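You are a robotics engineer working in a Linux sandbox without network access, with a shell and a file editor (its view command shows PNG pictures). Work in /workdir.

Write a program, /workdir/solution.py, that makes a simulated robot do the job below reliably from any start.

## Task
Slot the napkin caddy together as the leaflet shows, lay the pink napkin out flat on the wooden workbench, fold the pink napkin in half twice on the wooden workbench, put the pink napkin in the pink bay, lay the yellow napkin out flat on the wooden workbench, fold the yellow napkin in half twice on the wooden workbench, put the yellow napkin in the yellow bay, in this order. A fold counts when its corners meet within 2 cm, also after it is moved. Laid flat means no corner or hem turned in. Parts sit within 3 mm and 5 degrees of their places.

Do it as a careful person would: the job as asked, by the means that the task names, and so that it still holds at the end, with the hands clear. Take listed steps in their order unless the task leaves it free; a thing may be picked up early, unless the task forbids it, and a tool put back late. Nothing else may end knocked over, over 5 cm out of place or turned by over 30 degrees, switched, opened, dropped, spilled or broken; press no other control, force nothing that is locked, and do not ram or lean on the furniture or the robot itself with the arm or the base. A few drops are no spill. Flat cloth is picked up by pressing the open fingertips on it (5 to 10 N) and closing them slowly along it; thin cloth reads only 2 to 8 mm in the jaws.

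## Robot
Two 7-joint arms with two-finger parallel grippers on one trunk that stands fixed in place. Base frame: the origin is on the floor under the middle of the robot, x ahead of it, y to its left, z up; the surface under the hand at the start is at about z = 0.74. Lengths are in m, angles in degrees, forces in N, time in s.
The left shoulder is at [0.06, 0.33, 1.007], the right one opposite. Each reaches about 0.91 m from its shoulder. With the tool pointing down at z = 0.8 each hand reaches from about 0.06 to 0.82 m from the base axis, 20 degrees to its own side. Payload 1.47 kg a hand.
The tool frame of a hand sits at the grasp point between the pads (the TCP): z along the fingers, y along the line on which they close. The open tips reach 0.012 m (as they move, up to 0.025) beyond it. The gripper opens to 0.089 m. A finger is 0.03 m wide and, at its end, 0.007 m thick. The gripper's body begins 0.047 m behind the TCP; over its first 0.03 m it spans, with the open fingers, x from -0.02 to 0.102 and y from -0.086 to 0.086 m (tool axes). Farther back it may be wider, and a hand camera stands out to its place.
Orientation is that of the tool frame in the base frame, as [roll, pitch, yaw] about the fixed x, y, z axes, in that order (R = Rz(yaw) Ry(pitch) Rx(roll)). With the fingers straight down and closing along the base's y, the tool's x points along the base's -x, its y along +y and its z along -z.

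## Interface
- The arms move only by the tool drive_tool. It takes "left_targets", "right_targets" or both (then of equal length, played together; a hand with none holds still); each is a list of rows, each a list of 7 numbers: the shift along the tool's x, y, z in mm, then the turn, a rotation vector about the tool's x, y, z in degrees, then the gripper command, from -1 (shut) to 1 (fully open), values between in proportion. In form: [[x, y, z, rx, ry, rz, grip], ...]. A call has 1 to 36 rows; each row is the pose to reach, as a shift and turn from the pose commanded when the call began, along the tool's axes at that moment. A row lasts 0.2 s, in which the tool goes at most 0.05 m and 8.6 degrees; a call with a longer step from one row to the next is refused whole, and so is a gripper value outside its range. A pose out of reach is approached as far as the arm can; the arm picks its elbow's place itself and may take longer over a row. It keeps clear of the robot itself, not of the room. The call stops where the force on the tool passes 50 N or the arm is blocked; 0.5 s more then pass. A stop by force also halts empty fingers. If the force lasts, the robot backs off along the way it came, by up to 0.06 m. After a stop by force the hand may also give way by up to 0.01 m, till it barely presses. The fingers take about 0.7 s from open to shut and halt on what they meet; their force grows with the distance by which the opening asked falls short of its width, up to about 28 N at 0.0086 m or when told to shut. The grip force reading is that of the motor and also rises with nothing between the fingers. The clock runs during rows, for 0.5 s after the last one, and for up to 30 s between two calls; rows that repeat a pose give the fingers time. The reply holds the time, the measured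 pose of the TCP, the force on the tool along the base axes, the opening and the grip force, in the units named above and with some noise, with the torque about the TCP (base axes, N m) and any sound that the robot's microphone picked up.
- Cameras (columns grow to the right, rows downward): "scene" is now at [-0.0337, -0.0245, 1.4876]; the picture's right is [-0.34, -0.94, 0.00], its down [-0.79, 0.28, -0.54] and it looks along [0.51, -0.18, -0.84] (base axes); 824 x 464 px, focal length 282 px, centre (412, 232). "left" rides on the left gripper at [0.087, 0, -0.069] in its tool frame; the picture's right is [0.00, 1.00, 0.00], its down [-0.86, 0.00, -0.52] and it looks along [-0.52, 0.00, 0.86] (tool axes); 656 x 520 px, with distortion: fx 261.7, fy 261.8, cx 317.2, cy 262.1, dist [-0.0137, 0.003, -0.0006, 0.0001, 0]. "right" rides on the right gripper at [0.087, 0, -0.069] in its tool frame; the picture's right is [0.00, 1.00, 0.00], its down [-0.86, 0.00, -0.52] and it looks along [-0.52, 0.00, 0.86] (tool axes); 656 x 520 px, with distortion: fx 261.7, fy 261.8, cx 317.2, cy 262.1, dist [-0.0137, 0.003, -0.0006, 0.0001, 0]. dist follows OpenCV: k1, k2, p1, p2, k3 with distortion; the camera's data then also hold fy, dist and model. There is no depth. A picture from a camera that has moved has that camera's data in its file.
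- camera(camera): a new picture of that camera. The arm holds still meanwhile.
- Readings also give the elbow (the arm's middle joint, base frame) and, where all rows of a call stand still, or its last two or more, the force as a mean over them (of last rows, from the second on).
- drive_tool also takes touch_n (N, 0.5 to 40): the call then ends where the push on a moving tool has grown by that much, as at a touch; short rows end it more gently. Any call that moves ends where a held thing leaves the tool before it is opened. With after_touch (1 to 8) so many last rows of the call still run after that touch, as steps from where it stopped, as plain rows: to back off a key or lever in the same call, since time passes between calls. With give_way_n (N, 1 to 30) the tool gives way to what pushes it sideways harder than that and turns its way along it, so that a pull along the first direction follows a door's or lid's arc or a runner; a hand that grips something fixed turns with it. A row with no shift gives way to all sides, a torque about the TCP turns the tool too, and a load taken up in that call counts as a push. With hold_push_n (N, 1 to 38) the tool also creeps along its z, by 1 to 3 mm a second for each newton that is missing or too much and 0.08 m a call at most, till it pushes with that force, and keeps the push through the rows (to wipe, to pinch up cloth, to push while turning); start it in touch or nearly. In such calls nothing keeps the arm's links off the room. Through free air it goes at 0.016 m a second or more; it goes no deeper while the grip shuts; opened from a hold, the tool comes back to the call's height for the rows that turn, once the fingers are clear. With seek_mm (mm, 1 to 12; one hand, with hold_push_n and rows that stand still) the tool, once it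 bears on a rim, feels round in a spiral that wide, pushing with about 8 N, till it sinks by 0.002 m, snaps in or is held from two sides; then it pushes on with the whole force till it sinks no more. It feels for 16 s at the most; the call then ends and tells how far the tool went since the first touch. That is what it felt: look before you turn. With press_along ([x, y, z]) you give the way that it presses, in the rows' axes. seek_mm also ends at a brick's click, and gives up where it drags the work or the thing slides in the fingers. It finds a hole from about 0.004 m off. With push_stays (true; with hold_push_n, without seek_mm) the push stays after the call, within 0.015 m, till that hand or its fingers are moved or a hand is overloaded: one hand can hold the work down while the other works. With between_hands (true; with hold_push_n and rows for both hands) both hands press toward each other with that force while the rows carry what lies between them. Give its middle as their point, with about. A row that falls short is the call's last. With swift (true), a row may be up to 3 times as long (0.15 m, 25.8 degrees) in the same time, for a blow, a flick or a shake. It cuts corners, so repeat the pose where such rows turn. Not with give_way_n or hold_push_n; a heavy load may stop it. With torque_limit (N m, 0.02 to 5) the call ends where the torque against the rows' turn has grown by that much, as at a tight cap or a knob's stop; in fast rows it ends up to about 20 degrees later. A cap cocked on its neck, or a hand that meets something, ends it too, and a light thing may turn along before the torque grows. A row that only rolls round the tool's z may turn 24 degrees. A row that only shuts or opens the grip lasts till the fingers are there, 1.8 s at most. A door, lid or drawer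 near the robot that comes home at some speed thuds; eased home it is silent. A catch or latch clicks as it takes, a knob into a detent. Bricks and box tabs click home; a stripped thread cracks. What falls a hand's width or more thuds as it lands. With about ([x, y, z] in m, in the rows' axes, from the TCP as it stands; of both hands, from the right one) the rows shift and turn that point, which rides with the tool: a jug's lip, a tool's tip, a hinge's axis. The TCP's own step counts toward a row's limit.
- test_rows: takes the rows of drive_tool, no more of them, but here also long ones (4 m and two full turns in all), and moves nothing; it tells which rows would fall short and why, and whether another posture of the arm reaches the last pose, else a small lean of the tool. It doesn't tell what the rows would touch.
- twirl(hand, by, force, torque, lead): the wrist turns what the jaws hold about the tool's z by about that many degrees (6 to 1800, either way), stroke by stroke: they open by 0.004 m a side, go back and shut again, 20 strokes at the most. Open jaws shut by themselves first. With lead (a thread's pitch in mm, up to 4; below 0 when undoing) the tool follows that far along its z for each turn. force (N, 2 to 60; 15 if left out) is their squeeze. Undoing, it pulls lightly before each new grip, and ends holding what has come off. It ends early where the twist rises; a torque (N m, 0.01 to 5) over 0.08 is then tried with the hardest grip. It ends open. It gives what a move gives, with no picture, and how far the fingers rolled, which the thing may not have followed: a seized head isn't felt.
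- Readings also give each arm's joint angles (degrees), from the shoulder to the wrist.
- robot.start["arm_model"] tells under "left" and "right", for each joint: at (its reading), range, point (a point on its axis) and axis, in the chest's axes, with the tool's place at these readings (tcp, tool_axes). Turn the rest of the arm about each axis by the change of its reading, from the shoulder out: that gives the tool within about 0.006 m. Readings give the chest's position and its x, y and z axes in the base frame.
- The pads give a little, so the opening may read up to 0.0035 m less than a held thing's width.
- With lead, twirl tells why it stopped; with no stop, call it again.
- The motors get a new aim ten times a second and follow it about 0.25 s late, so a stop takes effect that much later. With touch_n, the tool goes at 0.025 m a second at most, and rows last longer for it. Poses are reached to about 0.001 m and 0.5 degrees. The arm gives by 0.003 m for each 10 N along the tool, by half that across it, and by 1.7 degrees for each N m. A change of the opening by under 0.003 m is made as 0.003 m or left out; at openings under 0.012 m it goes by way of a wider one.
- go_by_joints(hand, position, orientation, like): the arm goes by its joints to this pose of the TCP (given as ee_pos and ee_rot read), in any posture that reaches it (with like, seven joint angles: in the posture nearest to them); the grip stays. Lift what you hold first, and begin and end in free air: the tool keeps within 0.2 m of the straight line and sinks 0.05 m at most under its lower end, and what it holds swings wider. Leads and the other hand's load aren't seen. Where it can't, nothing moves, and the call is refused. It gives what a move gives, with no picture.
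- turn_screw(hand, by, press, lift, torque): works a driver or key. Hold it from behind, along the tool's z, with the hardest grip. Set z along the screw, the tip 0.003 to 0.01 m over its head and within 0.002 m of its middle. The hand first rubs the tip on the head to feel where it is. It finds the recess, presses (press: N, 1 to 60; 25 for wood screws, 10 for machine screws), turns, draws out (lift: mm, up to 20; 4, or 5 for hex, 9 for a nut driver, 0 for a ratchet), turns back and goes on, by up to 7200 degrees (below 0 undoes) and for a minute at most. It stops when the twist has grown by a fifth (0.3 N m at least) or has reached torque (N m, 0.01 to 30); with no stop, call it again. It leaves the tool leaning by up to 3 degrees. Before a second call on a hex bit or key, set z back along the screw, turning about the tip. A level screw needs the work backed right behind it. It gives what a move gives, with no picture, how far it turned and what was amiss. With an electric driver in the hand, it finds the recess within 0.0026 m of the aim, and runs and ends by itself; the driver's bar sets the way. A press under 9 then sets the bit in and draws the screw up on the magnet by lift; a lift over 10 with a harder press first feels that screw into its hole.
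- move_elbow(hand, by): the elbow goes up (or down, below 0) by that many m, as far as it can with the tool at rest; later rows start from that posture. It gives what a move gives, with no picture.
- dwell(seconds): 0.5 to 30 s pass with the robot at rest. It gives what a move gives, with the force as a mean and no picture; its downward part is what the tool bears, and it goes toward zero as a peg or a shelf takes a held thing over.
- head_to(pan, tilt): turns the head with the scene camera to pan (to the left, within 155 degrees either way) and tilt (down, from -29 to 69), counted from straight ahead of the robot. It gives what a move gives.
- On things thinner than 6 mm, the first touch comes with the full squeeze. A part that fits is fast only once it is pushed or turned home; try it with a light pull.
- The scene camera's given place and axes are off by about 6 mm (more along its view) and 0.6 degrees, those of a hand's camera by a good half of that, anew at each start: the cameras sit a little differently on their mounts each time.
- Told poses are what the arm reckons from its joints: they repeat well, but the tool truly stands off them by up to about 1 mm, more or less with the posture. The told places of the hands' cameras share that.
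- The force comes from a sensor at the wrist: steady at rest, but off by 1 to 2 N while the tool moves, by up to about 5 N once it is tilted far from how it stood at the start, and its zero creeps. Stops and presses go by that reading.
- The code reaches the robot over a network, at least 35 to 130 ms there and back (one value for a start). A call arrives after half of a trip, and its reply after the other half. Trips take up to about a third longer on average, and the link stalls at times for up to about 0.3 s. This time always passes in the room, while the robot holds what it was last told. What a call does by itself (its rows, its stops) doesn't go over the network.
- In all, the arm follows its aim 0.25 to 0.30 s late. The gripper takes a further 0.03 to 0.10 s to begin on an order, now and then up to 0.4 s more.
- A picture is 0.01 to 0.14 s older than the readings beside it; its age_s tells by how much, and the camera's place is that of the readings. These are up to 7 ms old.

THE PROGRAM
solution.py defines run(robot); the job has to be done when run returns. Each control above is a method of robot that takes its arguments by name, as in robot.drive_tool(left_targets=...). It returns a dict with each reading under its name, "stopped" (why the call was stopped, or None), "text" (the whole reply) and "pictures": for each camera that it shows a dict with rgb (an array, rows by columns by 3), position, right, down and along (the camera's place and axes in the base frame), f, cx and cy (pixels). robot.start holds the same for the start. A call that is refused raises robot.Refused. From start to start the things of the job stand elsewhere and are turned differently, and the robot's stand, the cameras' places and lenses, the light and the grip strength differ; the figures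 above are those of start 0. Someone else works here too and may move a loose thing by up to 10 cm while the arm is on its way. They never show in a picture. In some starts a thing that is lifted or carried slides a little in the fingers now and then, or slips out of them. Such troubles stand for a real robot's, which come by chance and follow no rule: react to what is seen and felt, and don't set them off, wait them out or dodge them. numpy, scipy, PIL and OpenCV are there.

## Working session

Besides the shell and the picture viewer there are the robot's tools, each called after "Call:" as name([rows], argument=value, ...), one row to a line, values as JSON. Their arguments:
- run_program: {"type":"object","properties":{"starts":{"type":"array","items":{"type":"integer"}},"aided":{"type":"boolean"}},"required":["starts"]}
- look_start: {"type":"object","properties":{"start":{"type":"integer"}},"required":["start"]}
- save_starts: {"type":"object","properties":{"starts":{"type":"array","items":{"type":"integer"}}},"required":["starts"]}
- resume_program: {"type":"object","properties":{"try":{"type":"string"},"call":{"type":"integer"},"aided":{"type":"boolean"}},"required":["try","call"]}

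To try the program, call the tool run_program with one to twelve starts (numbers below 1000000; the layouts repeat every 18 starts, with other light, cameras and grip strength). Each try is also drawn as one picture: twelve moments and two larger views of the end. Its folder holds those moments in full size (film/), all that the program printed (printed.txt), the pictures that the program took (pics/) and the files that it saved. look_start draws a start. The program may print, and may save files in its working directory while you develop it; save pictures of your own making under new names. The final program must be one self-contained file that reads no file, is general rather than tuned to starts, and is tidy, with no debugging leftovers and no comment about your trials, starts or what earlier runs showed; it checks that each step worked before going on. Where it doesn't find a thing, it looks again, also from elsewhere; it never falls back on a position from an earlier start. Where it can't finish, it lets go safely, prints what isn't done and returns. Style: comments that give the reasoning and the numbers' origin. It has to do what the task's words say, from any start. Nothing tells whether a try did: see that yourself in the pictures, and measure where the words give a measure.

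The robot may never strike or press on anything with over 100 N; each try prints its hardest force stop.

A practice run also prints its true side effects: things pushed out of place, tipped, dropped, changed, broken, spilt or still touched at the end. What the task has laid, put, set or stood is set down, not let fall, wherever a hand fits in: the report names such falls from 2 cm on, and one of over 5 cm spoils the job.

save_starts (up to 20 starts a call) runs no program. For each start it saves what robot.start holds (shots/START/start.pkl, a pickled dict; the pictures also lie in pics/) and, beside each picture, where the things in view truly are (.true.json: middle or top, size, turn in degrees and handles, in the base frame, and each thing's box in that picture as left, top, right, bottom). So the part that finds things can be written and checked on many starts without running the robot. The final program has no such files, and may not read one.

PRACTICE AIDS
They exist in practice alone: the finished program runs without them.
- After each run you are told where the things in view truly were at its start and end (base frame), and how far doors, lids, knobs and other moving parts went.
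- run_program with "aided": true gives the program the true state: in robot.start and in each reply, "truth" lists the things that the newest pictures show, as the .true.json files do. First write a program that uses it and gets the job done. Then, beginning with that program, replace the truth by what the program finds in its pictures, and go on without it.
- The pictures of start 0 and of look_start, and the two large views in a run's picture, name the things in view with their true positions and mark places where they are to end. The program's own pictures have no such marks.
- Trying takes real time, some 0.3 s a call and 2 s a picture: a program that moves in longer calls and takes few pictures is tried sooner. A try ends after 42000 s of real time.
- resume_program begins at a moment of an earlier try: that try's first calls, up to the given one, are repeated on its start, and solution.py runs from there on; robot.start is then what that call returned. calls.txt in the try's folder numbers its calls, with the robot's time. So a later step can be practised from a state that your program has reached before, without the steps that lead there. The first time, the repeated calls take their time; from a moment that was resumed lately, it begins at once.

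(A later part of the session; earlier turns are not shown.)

View /workdir/dev/v.png

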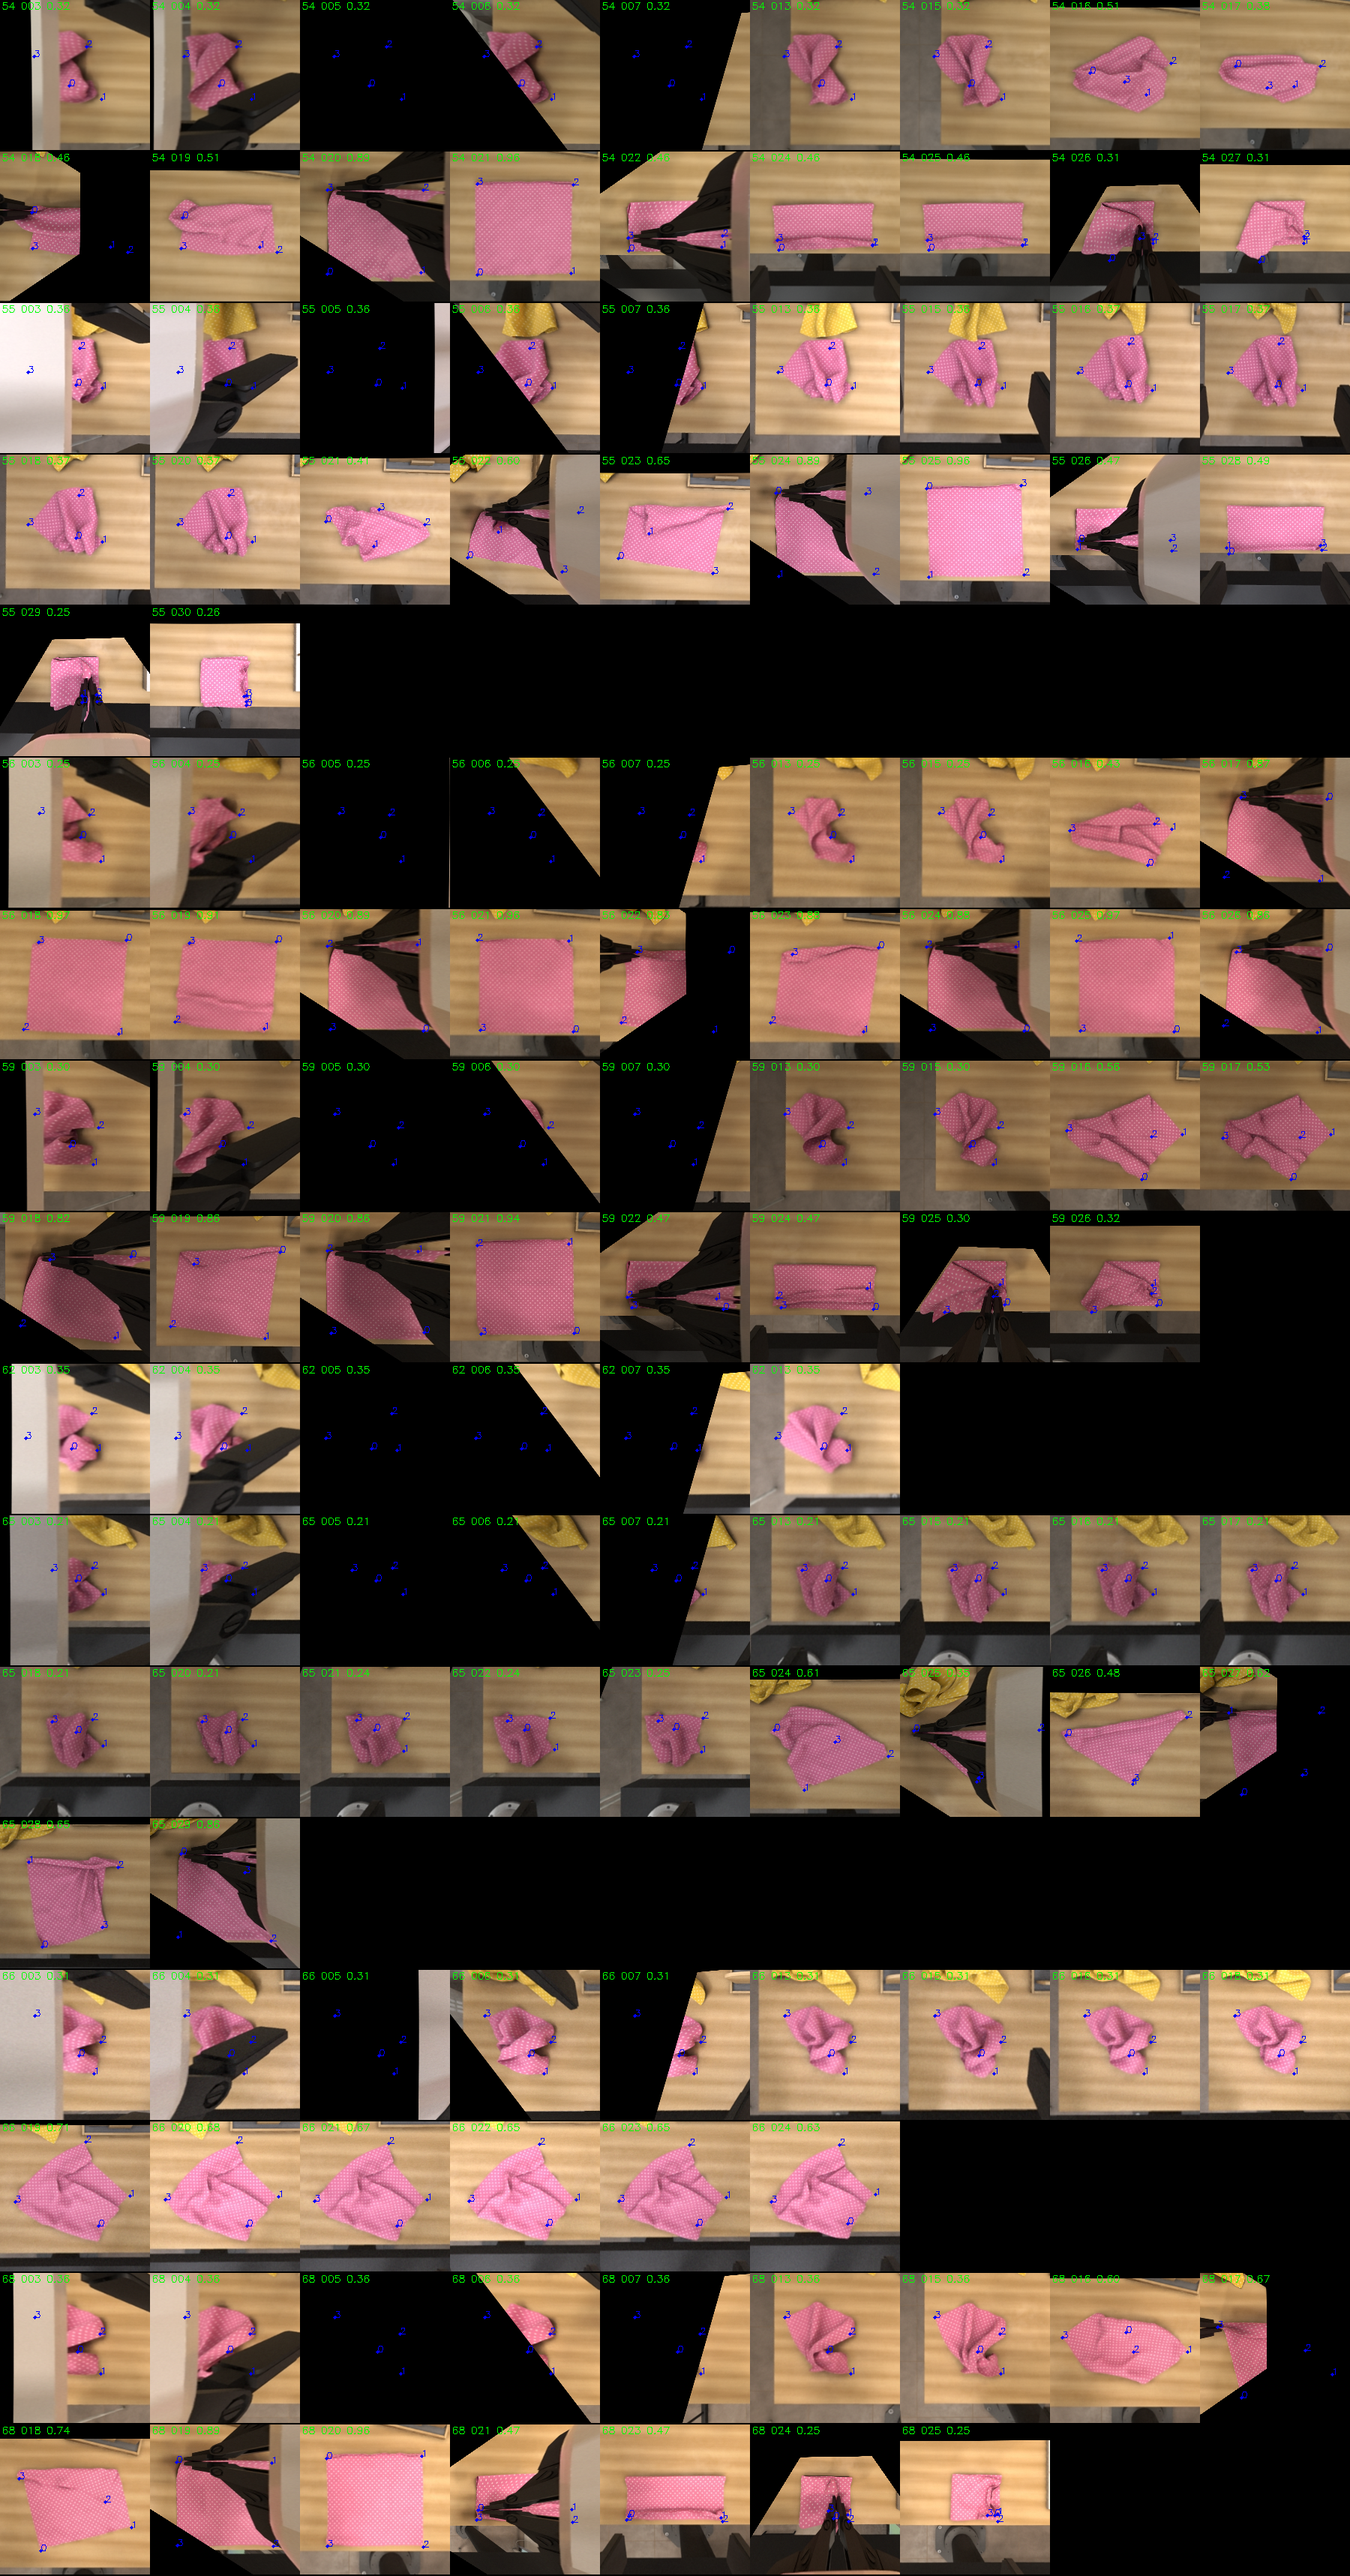

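```bash
cd /workdir; ls; ls dev; wc -l dev/*.py
```

```text
dev
pics
runs
shots
solution.py
start0
all0.png
all1.png
b9.sh
base0.py
build.sh
dbg.py
evalc.py
exp1.py
exp2.py
exp3.py
exp4.py
exp5.py
exp6.py
exp7.py
exp8.py
exp9.py
lib.py
m1.py
m2.py
m3.py
m4.py
mont.py
multi.sh
p1_core.py
p2_camera.py
p3_hands.py
p4_shapes.py
p5_assembly.py
p6_outline.py
p7_cloth.py
sheet.py
show.py
t1.py
t2.py
t3.py
t4.py
t5.py
tools.py
v.png
v2.png
xc.py
xlib.py
    75 dev/base0.py
    44 dev/dbg.py
    24 dev/evalc.py
    86 dev/exp1.py
    26 dev/exp2.py
    33 dev/exp3.py
     5 dev/exp4.py
    22 dev/exp5.py
    24 dev/exp6.py
    17 dev/exp7.py
     9 dev/exp8.py
    12 dev/exp9.py
     3 dev/lib.py
    26 dev/m1.py
    12 dev/m2.py
    26 dev/m3.py
    13 dev/m4.py
    16 dev/mont.py
   172 dev/p1_core.py
   128 dev/p2_camera.py
    84 dev/p3_hands.py
   170 dev/p4_shapes.py
   345 dev/p5_assembly.py
   117 dev/p6_outline.py
   286 dev/p7_cloth.py
    22 dev/sheet.py
    15 dev/show.py
    20 dev/t1.py
    30 dev/t2.py
    10 dev/t3.py
    16 dev/t4.py
    18 dev/t5.py
    17 dev/tools.py
   131 dev/xc.py
     8 dev/xlib.py
  2062 total
```

```bash
cd /workdir/dev; cat p1_core.py p2_camera.py
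```

```text
import itertools

import cv2
import numpy as np
from scipy import ndimage
from scipy.optimize import least_squares
from scipy.spatial import cKDTree
from scipy.spatial.transform import Rotation

HANDS = ("left", "right")
SHOULDER = {"left": np.array([0.06, 0.33]), "right": np.array([0.06, -0.33])}
FULL_GAP = 0.089                            # the gripper's widest opening
TIP_REACH = 0.025                           # beyond the TCP, at all openings up to 0.04
CAMERA_IN_TOOL = np.array([0.087, 0.0, -0.069])
FINGERS_DOWN = np.diag([-1.0, 1.0, -1.0])   # tool axes at yaw 0: the camera is on the robot's side
KEEP = np.nan                               # in a pose: leave this number as it is


class Failed(Exception):
    """A step that could not be done; the message says which."""


def unit(v):
    return np.asarray(v, float) / max(np.linalg.norm(v), 1e-12)


def heading(v):
    return np.degrees(np.arctan2(v[1], v[0]))


def direction(degrees):
    return np.array([np.cos(np.radians(degrees)), np.sin(np.radians(degrees))])


def wrap(degrees, period=360.0):
    return (degrees + period / 2) % period - period / 2


def turn_z(degrees):
    return Rotation.from_euler("z", degrees, degrees=True).as_matrix()


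def pose(xy=(KEEP, KEEP), z=KEEP, yaw=KEEP, pitch=KEEP, roll=KEEP, gap=KEEP):
    """A hand's pose as 7 numbers. Yaw is not wrapped, so that it also tells the wrist's winding;
    pitch leans the fingers to the camera's side, roll along the closing line; gap 0 is shut."""
    return np.array([xy[0], xy[1], z, yaw, pitch, roll, gap], float)


def tool_axes(q):
    return Rotation.from_euler("ZYX", [q[3], q[4], -q[5]], degrees=True).as_matrix() @ FINGERS_DOWN


def wrist_middle(hand, xy):
    """The yaw at which the last joint is in the middle of its range: camera away from the shoulder."""
    return heading(np.asarray(xy[:2]) - SHOULDER[hand]) + (180.0 if hand == "left" else -180.0)


class Arms:
    """Moves the hands through poses in the base frame and keeps the newest readings."""

    def __init__(self, robot):
        self.robot = robot
        self.reading = robot.start if "left_ee_pos" in robot.start else robot.dwell(seconds=0.5)
        self.gap = {h: self.opening(h) * (self.opening(h) > 0.012) for h in HANDS}
        self.aim = {h: self.at(h) for h in HANDS}

    def opening(self, hand):
        return self.reading[hand + "_opening"]

    def force(self, hand):
        return np.array(self.reading.get(hand + "_mean force", self.reading[hand + "_contact_force"]))

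    def torque(self, hand):
        return np.array(self.reading[hand + "_ft_torque"])

    def axes(self, hand):
        return Rotation.from_euler("xyz", self.reading[hand + "_ee_rot"], degrees=True).as_matrix()

    def at(self, hand):
        """The measured pose, with the yaw unwrapped by the last joint's angle."""
        place = np.array(self.reading[hand + "_ee_pos"])
        yaw, pitch, roll = Rotation.from_matrix(self.axes(hand) @ FINGERS_DOWN).as_euler("ZYX", degrees=True)
        wrist = self.reading[hand + "_joint angles"][6]
        near = wrist_middle(hand, place) + (wrist if hand == "left" else -wrist)
        return pose(place, place[2], near + wrap(yaw - near), pitch, -roll, self.gap[hand])

    def arrived(self, hand, planned=None):
        """Keeps track of the commanded pose, from which rows count. The tool lands up to 0.5 mm and
        0.25 degrees beside it, anew each time, so the readings only correct it by a third."""
        self.aim[hand] = self.at(hand)
        if planned is not None:
            off = self.aim[hand] - planned
            if np.abs(off[:3]).max() < 0.0015 and np.abs(off[3:6]).max() < 0.7:
                self.aim[hand] = planned + off / 3

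    def rows(self, hand, poses):
        origin, axes = self.aim[hand][:3], tool_axes(self.aim[hand])
        return [[*(axes.T @ (q[:3] - origin) * 1000),
                 *Rotation.from_matrix(axes.T @ tool_axes(q)).as_rotvec(degrees=True),
                 float(np.clip(2 * q[6] / FULL_GAP - 1, -1, 1))] for q in poses]

    def sample(self, paths, step, turn):
        """Cuts the hands' paths into rows that are played together. The gap changes at the
        start of a leg, since in-between openings under 12 mm make the fingers open again."""
        last = {h: self.aim[h] for h in paths}
        samples = {h: [] for h in paths}
        for leg in zip(*paths.values()):
            goal = {h: np.where(np.isnan(q), last[h], q) for h, q in zip(paths, leg)}
            change = [goal[h] - last[h] for h in paths]
            count = max(max(np.linalg.norm(d[:3]) / step, np.linalg.norm(d[3:6]) / turn) for d in change)
            count = max(1, int(np.ceil(count - 1e-6)))
            for h in paths:
                part = np.linspace(last[h], goal[h], count + 1)[1:]
                part[:, 6] = goal[h][6]
                samples[h].extend(part)
            last = goal
        return samples

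    def move(self, paths, step=0.04, turn=7.0, again=True, **options):
        """Plays {hand: [poses]}; step and turn are per row of 0.2 s. Returns why it stopped, or None."""
        samples = self.sample(paths, step, turn)
        total = len(next(iter(samples.values())))
        # A call has 36 rows, and its rotation vectors are only safe up to half a turn.
        chunk = 36 if turn <= 8 else 7
        for first in range(0, total, chunk):
            part = {h: samples[h][first:first + chunk] for h in paths}
            self.reading = self.robot.drive_tool(**{h + "_targets": self.rows(h, part[h]) for h in paths}, **options)
            for h in paths:
                self.gap[h] = part[h][-1][6]
                self.arrived(h, None if self.reading["stopped"] else part[h][-1])
            if self.reading["stopped"]:
                return self.reading["stopped"]
        # After a press the commanded pose lies some mm inside the work, so the next move falls short once.
        ends = {h: [samples[h][-1]] for h in paths}
        if again and not options and any(np.linalg.norm(self.aim[h][:3] - ends[h][0][:3]) > 0.003 for h in paths):
            return self.move(ends, again=False)
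        return None

    def go(self, hand, *poses, **options):
        return self.move({hand: poses}, **options)

    def shift(self, hand, by, **options):
        goal = self.aim[hand].copy()
        goal[:3] += by
        return self.go(hand, goal, **options)

    def still(self, gaps, **options):
        """Rows that stand still and only set the gaps: {hand: [gap, ...]}."""
        rows = {h + "_targets": [[0] * 6 + [float(np.clip(2 * g / FULL_GAP - 1, -1, 1))] for g in gaps[h]] for h in gaps}
        self.reading = self.robot.drive_tool(**rows, **options)
        for h in gaps:
            self.gap[h] = self.aim[h][6] = gaps[h][-1]
            self.arrived(h, None if options else self.aim[h])
        return self.reading["stopped"]

    def swing(self, hand, goal):
        """To a pose by the joints, elbow straight up. Rows alone let the elbow wander, and near the
        shoulder that can leave the first joint at its end."""
        mirror = 1 if hand == "right" else -1
        like = [mirror * heading(goal[:2] - SHOULDER[hand]), 20, 0, 100, 0, 70, mirror * (wrist_middle(hand, goal) - goal[3])]
        turn = Rotation.from_matrix(tool_axes(goal)).as_euler("xyz", degrees=True)
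        try:
            self.reading = self.robot.go_by_joints(hand=hand, position=goal[:3].tolist(), orientation=turn.tolist(), like=like)
            self.arrived(hand, np.append(goal[:6], self.gap[hand]))
        except self.robot.Refused:
            self.go(hand, goal)

    def rest(self, seconds=0.5):
        self.reading = self.robot.dwell(seconds=seconds)

    def picture(self, camera):
        return self.robot.camera(camera=camera)["pictures"][camera]


class Frame:
    """A rigid placement: an origin and three axes (columns) in the base frame."""

    def __init__(self, origin, axes):
        self.origin, self.axes = np.array(origin, float), axes

    @classmethod
    def level(cls, xy, z, yaw):
        return cls([xy[0], xy[1], z], turn_z(yaw))

    @property
    def xy(self):
        return self.origin[:2]

    @property
    def yaw(self):
        return heading(self.axes[:, 0])

    def out(self, local):
        return self.origin + np.asarray(local, float) @ self.axes.T

    def into(self, points):
        return (np.asarray(points, float) - self.origin) @ self.axes

    def nudged(self, six):
        """Shifted (mm) and turned (degrees) along and about its own axes."""
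        return Frame(self.out(np.asarray(six[:3]) / 1000), self.axes @ Rotation.from_rotvec(six[3:], degrees=True).as_matrix())

    def carried(self, before, after):
        """Where this frame gets to if it rides on something that goes from before to after."""
        return Frame(after.out(before.into(self.origin)), after.axes @ before.axes.T @ self.axes)


class View:
    """One picture with its camera: maps between base-frame points and pixels."""

    def __init__(self, picture, camera="scene", mount=np.zeros(6)):
        self.rgb, self.camera = picture["rgb"], camera
        axes = np.column_stack([picture["right"], picture["down"], picture["along"]])
        self.told = Frame(picture["position"], Rotation.from_matrix(axes).as_matrix())
        self.frame = self.told.nudged(mount)
        self.lens = np.array([[picture["f"], 0, picture["cx"]], [0, picture.get("fy", picture["f"]), picture["cy"]], [0, 0, 1]])
        self.dist = np.array(picture.get("dist", np.zeros(5)), float)
        self.smooth = cv2.GaussianBlur(self.rgb.astype(np.float32), (0, 0), 0.7)
        self.wood = wood_hue(self.rgb)

    def project(self, points):
        local = self.frame.into(points)
        depth = np.maximum(local[..., 2], 1e-4)
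        x, y = np.clip(local[..., 0] / depth, -2, 2), np.clip(local[..., 1] / depth, -2, 2)
        k1, k2, p1, p2, k3 = self.dist
        r2 = x * x + y * y
        radial = 1 + r2 * (k1 + r2 * (k2 + r2 * k3))
        u = x * radial + 2 * p1 * x * y + p2 * (r2 + 2 * x * x)
        v = y * radial + p1 * (r2 + 2 * y * y) + 2 * p2 * x * y
        return np.stack([u * self.lens[0, 0] + self.lens[0, 2], v * self.lens[1, 1] + self.lens[1, 2]], -1)

    def sees(self, pixels):
        """True where a pixel is in the picture and clear of the hand's own wide-open fingers."""
        u, v = pixels[..., 0], pixels[..., 1]
        inside = (u > 1) & (v > 1) & (u < self.rgb.shape[1] - 2) & (v < self.rgb.shape[0] - 2)
        if self.camera == "scene":
            return inside
        # The open fingers rise from row 440 to row 295, 85 to 190 px either side of the middle.
        side = np.abs(u - self.lens[0, 2])
        return inside & (v < 440) & ((v < 290) | (side < 75) | (side > 150 + 1.1 * (v - 290)))

    def rays(self, pixels):
        flat = cv2.undistortPoints(np.asarray(pixels, float).reshape(-1, 1, 2), self.lens, self.dist).reshape(-1, 2)
        return np.column_stack([flat, np.ones(len(flat))]) @ self.frame.axes.T

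    def on_plane(self, pixels, z):
        rays = self.rays(pixels)
        return self.frame.origin + rays * ((z - self.frame.origin[2]) / rays[:, 2])[:, None]


class TopView:
    """A picture redrawn as a map of a level plane: rows run along x, columns along y."""

    def __init__(self, view, centre, half, z, cell=0.001):
        self.cell, self.z = cell, z
        self.corner = np.asarray(centre[:2]) - half
        count = (2 * np.broadcast_to(half, 2) / cell).astype(int)
        grid = self.place(np.moveaxis(np.indices(count), 0, -1))
        pixels = view.project(np.dstack([grid, np.full(count, z)])).astype(np.float32)
        self.rgb = cv2.remap(view.rgb, pixels[..., 0], pixels[..., 1], cv2.INTER_CUBIC)
        self.seen = view.sees(pixels)
        self.wood = view.wood
        self.grid = grid

    def place(self, cells):
        return self.corner + np.asarray(cells) * self.cell

    def sample(self, image, places):
        cells = (np.asarray(places) - self.corner) / self.cell
        return ndimage.map_coordinates(image.astype(np.float32), np.moveaxis(cells, -1, 0), order=1)


def hues(rgb, blur=0.8):
    """Log ratios red/green and green/blue: shade leaves them alone, a colour cast only shifts them."""
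    logs = np.log(cv2.GaussianBlur(rgb.astype(np.float32), (0, 0), blur) + 4.0)
    return logs[..., 0] - logs[..., 1], logs[..., 1] - logs[..., 2]


def wood_hue(rgb):
    """The bench's two ratios and its brightness in this picture; it is the commonest tan thing in view."""
    red, green = hues(rgb)
    tan = (red > 0.05) & (red < 0.4) & (green > 0.18) & (green < 0.58) & (rgb.max(2) > 60)
    if tan.sum() < 500:
        return 0.2, 0.37, 130.0
    return np.median(red[tan]), np.median(green[tan]), np.median(rgb[..., 1][tan])


def colour_masks(rgb, wood):
    """Sorts pixels by their ratios, counted from the bench's: pink is at (+0.4, -0.55), yellow at
    (0, +0.5), teal at (-1, -0.3), white and grey at (-0.18, -0.31). The cuts lie half way."""
    red, green = hues(rgb)
    red, green, light = red - wood[0], green - wood[1], rgb[..., 1] / wood[2]
    lit = rgb.max(2) > 30
    plain = lit & (np.abs(red + 0.18) < 0.13) & (np.abs(green + 0.33) < 0.17)
    return {"pink": lit & (red - green > 0.45) & (red > 0.08),
            "yellow": lit & (red - green < -0.25) & (red > -0.2) & (green > 0.22),
            "teal": lit & (red < -0.55) & (green < 0),
            "wood": lit & (np.abs(red) < 0.13) & (np.abs(green) < 0.17),
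            "white": plain & (light > 0.95),
            "grey": plain & (light <= 0.95)}
```

```bash
cd /workdir/dev; cat p3_hands.py p6_outline.py
```

```text
BENCH = 0.74
TRAVEL_Z = 0.93             # a board in the hand then clears the divider's top (0.848) by 15 mm
PARKING = {"left": pose((0.27, 0.47), 1.0, 110.0, 0, 0), "right": pose((0.27, -0.55), 1.0, -110.0, 0, 0)}


def other(hand):
    return HANDS[hand == "left"]


def reach_left(hand, q):
    """Metres of reach to spare. From the arm model: the wrist's centre is 0.247 behind the TCP and
    0.076 beside the tool's axis, and upper arm and forearm span 0.645."""
    along = tool_axes(q)[:, 2]
    wrist = q[:3] - 0.247 * along - [*SHOULDER[hand], 1.007]
    return 0.645 - np.hypot(np.linalg.norm(wrist - (wrist @ along) * along) - 0.076, wrist @ along)


def room_left(hand, q):
    """Metres to spare toward the shoulder: the elbow folds no further than to 0.18 from it at the
    bench's level, and to 0.12 at 0.3 above."""
    wrist = q[:2] - 0.247 * tool_axes(q)[:2, 2]
    return np.linalg.norm(wrist - SHOULDER[hand]) - np.interp(q[2], (0.766, 1.05), (0.18, 0.12))


def reachable(hand, q, room=0.005):
    return reach_left(hand, q) > 0.008 and room_left(hand, q) > room and abs(q[3] - wrist_middle(hand, q)) < 168


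def wound(hand, xy, yaw, period=360.0):
    """Of the yaws that differ by whole periods, the one that leaves the wrist most room."""
    middle = wrist_middle(hand, xy)
    return middle + wrap(yaw - middle, period)


def look_pose(hand, xy, height, yaw, pitch=13.0):
    """The camera above a place, or as near to that as the arm gets. Leaning by 13 degrees puts
    the place in the middle of that part of the picture which the fingers leave free."""
    q = pose(xy, BENCH + height, yaw, pitch, 0, FULL_GAP)
    q[:3] -= tool_axes(q) @ CAMERA_IN_TOOL
    while reach_left(hand, q) < 0.015:
        q[:2] += 0.01 * unit(SHOULDER[hand] - q[:2])
    return q


class Worker(Arms):
    """The arms with their cameras, and what has been learnt about the bench so far."""

    def __init__(self, robot):
        super().__init__(robot)
        self.mounts = {camera: np.zeros(6) for camera in (*HANDS, "scene")}
        self.parked = set()
        self.caddy = None
        self.last_seen = {}

    def tool(self, hand):
        return Frame(self.at(hand)[:3], self.axes(hand))

    def view(self, camera):
        return View(self.picture(camera), camera, self.mounts[camera])

    def travel(self, goals, height=TRAVEL_Z):
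        """Empty hands go up, across and down to {hand: pose}."""
        self.parked -= set(goals)
        far = [h for h, q in goals.items() if np.linalg.norm(q[:2] - self.aim[h][:2]) > 0.1 or abs(q[3] - self.aim[h][3]) > 40]
        low = [h for h in goals if self.aim[h][2] < (height if h in far else min(height, goals[h][2])) - 0.01]
        if low:
            self.move({h: [pose(z=height)] for h in low})
        for h in far:
            self.swing(h, np.where(np.arange(7) == 2, max(height, goals[h][2]), goals[h]))
        return self.move({h: [pose(q, max(q[2], self.aim[h][2]), *q[3:]), q, q] for h, q in goals.items()})

    def park(self, *hands):
        goals = {h: PARKING[h] for h in hands if h not in self.parked}
        if goals:
            self.travel(goals)
            self.parked |= set(goals)

    def look(self, hand, xy, height, yaw, pitch=13.0):
        """A picture from above a place, with the other hand out of the way."""
        self.park(other(hand))
        self.travel({hand: look_pose(hand, xy, height, yaw, pitch)})
        return self.view(hand)


NAPKIN = 0.25               # side of a napkin, measured on one lying flat
DOT_PITCH = 0.00884         # its dots form a square lattice that runs along the diagonals


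def fit_line(points):
    """Middle, direction (first to last point) and scatter of a run of points."""
    middle = points.mean(0)
    _, spread, axes = np.linalg.svd(points - middle, full_matrices=False)
    along = axes[0] * np.sign(axes[0] @ (points[-1] - points[0]) or 1.0)
    return middle, along, spread[1] / np.sqrt(len(points))


def crossing(point_a, along_a, point_b, along_b):
    return point_a + along_a * np.linalg.lstsq(np.column_stack([along_a, -along_b]), point_b - point_a, rcond=None)[0][0]


class Outline:
    """A napkin's silhouette on a top view: points 1 mm apart, anticlockwise from above."""

    def __init__(self, top, mask):
        self.top, self.mask = top, mask
        contour = max(cv2.findContours(mask.astype(np.uint8), cv2.RETR_EXTERNAL, cv2.CHAIN_APPROX_NONE)[0], key=len)
        points = top.place(ndimage.gaussian_filter1d(contour[:, 0, ::-1].astype(float), 1.2, axis=0, mode="wrap"))
        following = np.roll(points, -1, 0)
        area = np.sum(points[:, 0] * following[:, 1] - points[:, 1] * following[:, 0]) / 2
        points = points if area > 0 else points[::-1]
        loop = np.vstack([points, points[:1]])
        run = np.concatenate([[0], np.cumsum(np.linalg.norm(np.diff(loop, axis=0), axis=1))])
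        self.points = np.column_stack([np.interp(np.arange(0, run[-1], 0.001), run, c) for c in loop.T])
        self.area = mask.sum() * top.cell ** 2
        self.middle = top.grid[mask].mean(0)
        red, green = hues(top.rgb, 0.6)
        self.dots = -np.abs(red - green)
        self.whole = not (ndimage.binary_dilation(mask, iterations=3) & ~top.seen).any()

    def run(self, start, stop):
        return self.points[np.arange(start, stop, 1 if stop > start else -1) % len(self.points)]

    def hem(self, index, reach=14):
        """The point of the outline at an index, and the outward normal there."""
        middle, along, _ = fit_line(self.run(index - reach, index + reach + 1))
        return middle, np.array([along[1], -along[0]])

    def rectangle(self):
        """The rectangle that the outline follows, with each side on the median of its stretch of
        outline. Returns its corners, anticlockwise, and how far each is from the cloth."""
        corners = cv2.boxPoints(cv2.minAreaRect(self.points.astype(np.float32) * 1000)).astype(float) / 1000
        corners = corners[np.argsort([heading(c - self.middle) for c in corners])]
        sides = []
        for a, b in zip(corners, np.roll(corners, -1, 0)):
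            along, length = unit(b - a), np.linalg.norm(b - a)
            offset = self.points - a
            run, depth = offset @ along, offset @ [-along[1], along[0]]
            near = (np.abs(run / length - 0.5) < 0.38) & (depth < 0.03)
            if near.sum() < 20:
                sides.append((a, along))
                continue
            line = cv2.fitLine(self.points[near].astype(np.float32) * 1000, cv2.DIST_L1, 0, 0.01, 0.001).ravel()
            sides.append((line[2:] / 1000, line[:2]))
        corners = np.array([crossing(*sides[k - 1], *sides[k]) for k in range(4)])
        return corners, cKDTree(self.points).query(corners)[0]

    def lattice(self, place, radius=0.011):
        """Direction (mod 90 degrees) and clearness of the dot lattice round a place."""
        offset = self.top.grid - place
        near = self.mask & (np.abs(offset).max(2) < 2.5 * radius)
        near &= ndimage.binary_erosion(self.mask, iterations=2)
        if near.sum() < 100:
            return 0.0, 0.0
        offset = offset[near]
        weight = np.exp(-(offset ** 2).sum(1) / (2 * radius ** 2))
        dots = self.dots[near] - np.average(self.dots[near], weights=weight)
        angles = np.arange(0, 180, 3.0)
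        along = offset @ direction(angles)
        # A raised patch looks coarser and a sloping one finer, so three pitches are tried.
        waves = np.max([np.abs((weight * dots) @ np.exp(2j * np.pi * along / (DOT_PITCH * k))) for k in (0.88, 1.0, 1.12)], 0)
        both = np.sqrt(waves[:30] * waves[30:]) / np.sqrt(weight.sum() * (weight * dots ** 2).sum())
        return angles[both.argmax()], both.max()

    def corners(self):
        """Every sharp bend of the outline, with how much it looks like a corner of the cloth itself."""
        back, ahead = np.roll(self.points, 25, 0) - self.points, np.roll(self.points, -25, 0) - self.points
        opening = np.degrees(np.arctan2(ahead[:, 0] * back[:, 1] - ahead[:, 1] * back[:, 0], (back * ahead).sum(1))) % 360
        smooth = ndimage.gaussian_filter1d(opening, 3, mode="wrap")
        found = []
        for index in np.flatnonzero((smooth == ndimage.minimum_filter1d(smooth, 41, mode="wrap")) & (smooth < 135)):
            first, second = fit_line(self.run(index - 10, index - 42)), fit_line(self.run(index + 10, index + 42))
            out = -unit(first[1] + second[1])
            near = self.run(index - 12, index + 13)
            index += int((near @ out).argmax()) - 12
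            tip = self.points[index % len(self.points)]
            angle = np.degrees(np.arccos(np.clip(first[1] @ second[1], -1, 1)))
            rows, clear = self.lattice(tip - 0.024 * out)
            skew = [abs(wrap(heading(leg[1]) - rows - 45, 90)) for leg in (first, second)]
            found.append(dict(index=index % len(self.points), tip=tip, out=out, angle=angle, skew=skew, clear=clear,
                              blunt=(crossing(*first[:2], *second[:2]) - tip) @ out, rough=max(first[2], second[2])))
        return found


def napkin_outline(view, colour, centre, half, z, allowed=None, cell=0.001, least=0.005):
    """The largest patch of a napkin's colour, with its white dots filled in; None if there is none."""
    top = TopView(view, centre, half, z, cell)
    mask = colour_masks(top.rgb, top.wood)[colour] & top.seen
    if allowed is not None:
        mask &= allowed(top.grid)
    mask = mask.astype(np.uint8)
    mask = cv2.morphologyEx(mask, cv2.MORPH_CLOSE, cv2.getStructuringElement(cv2.MORPH_ELLIPSE, (7, 7)))
    mask = cv2.morphologyEx(mask, cv2.MORPH_OPEN, np.ones((3, 3), np.uint8))
    labels, count = ndimage.label(mask)
    if count == 0:
        return None
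    sizes = np.bincount(labels.ravel())[1:]
    if sizes.max() < least / top.cell ** 2:
        return None
    return Outline(top, ndimage.binary_fill_holes(labels == sizes.argmax() + 1))
```

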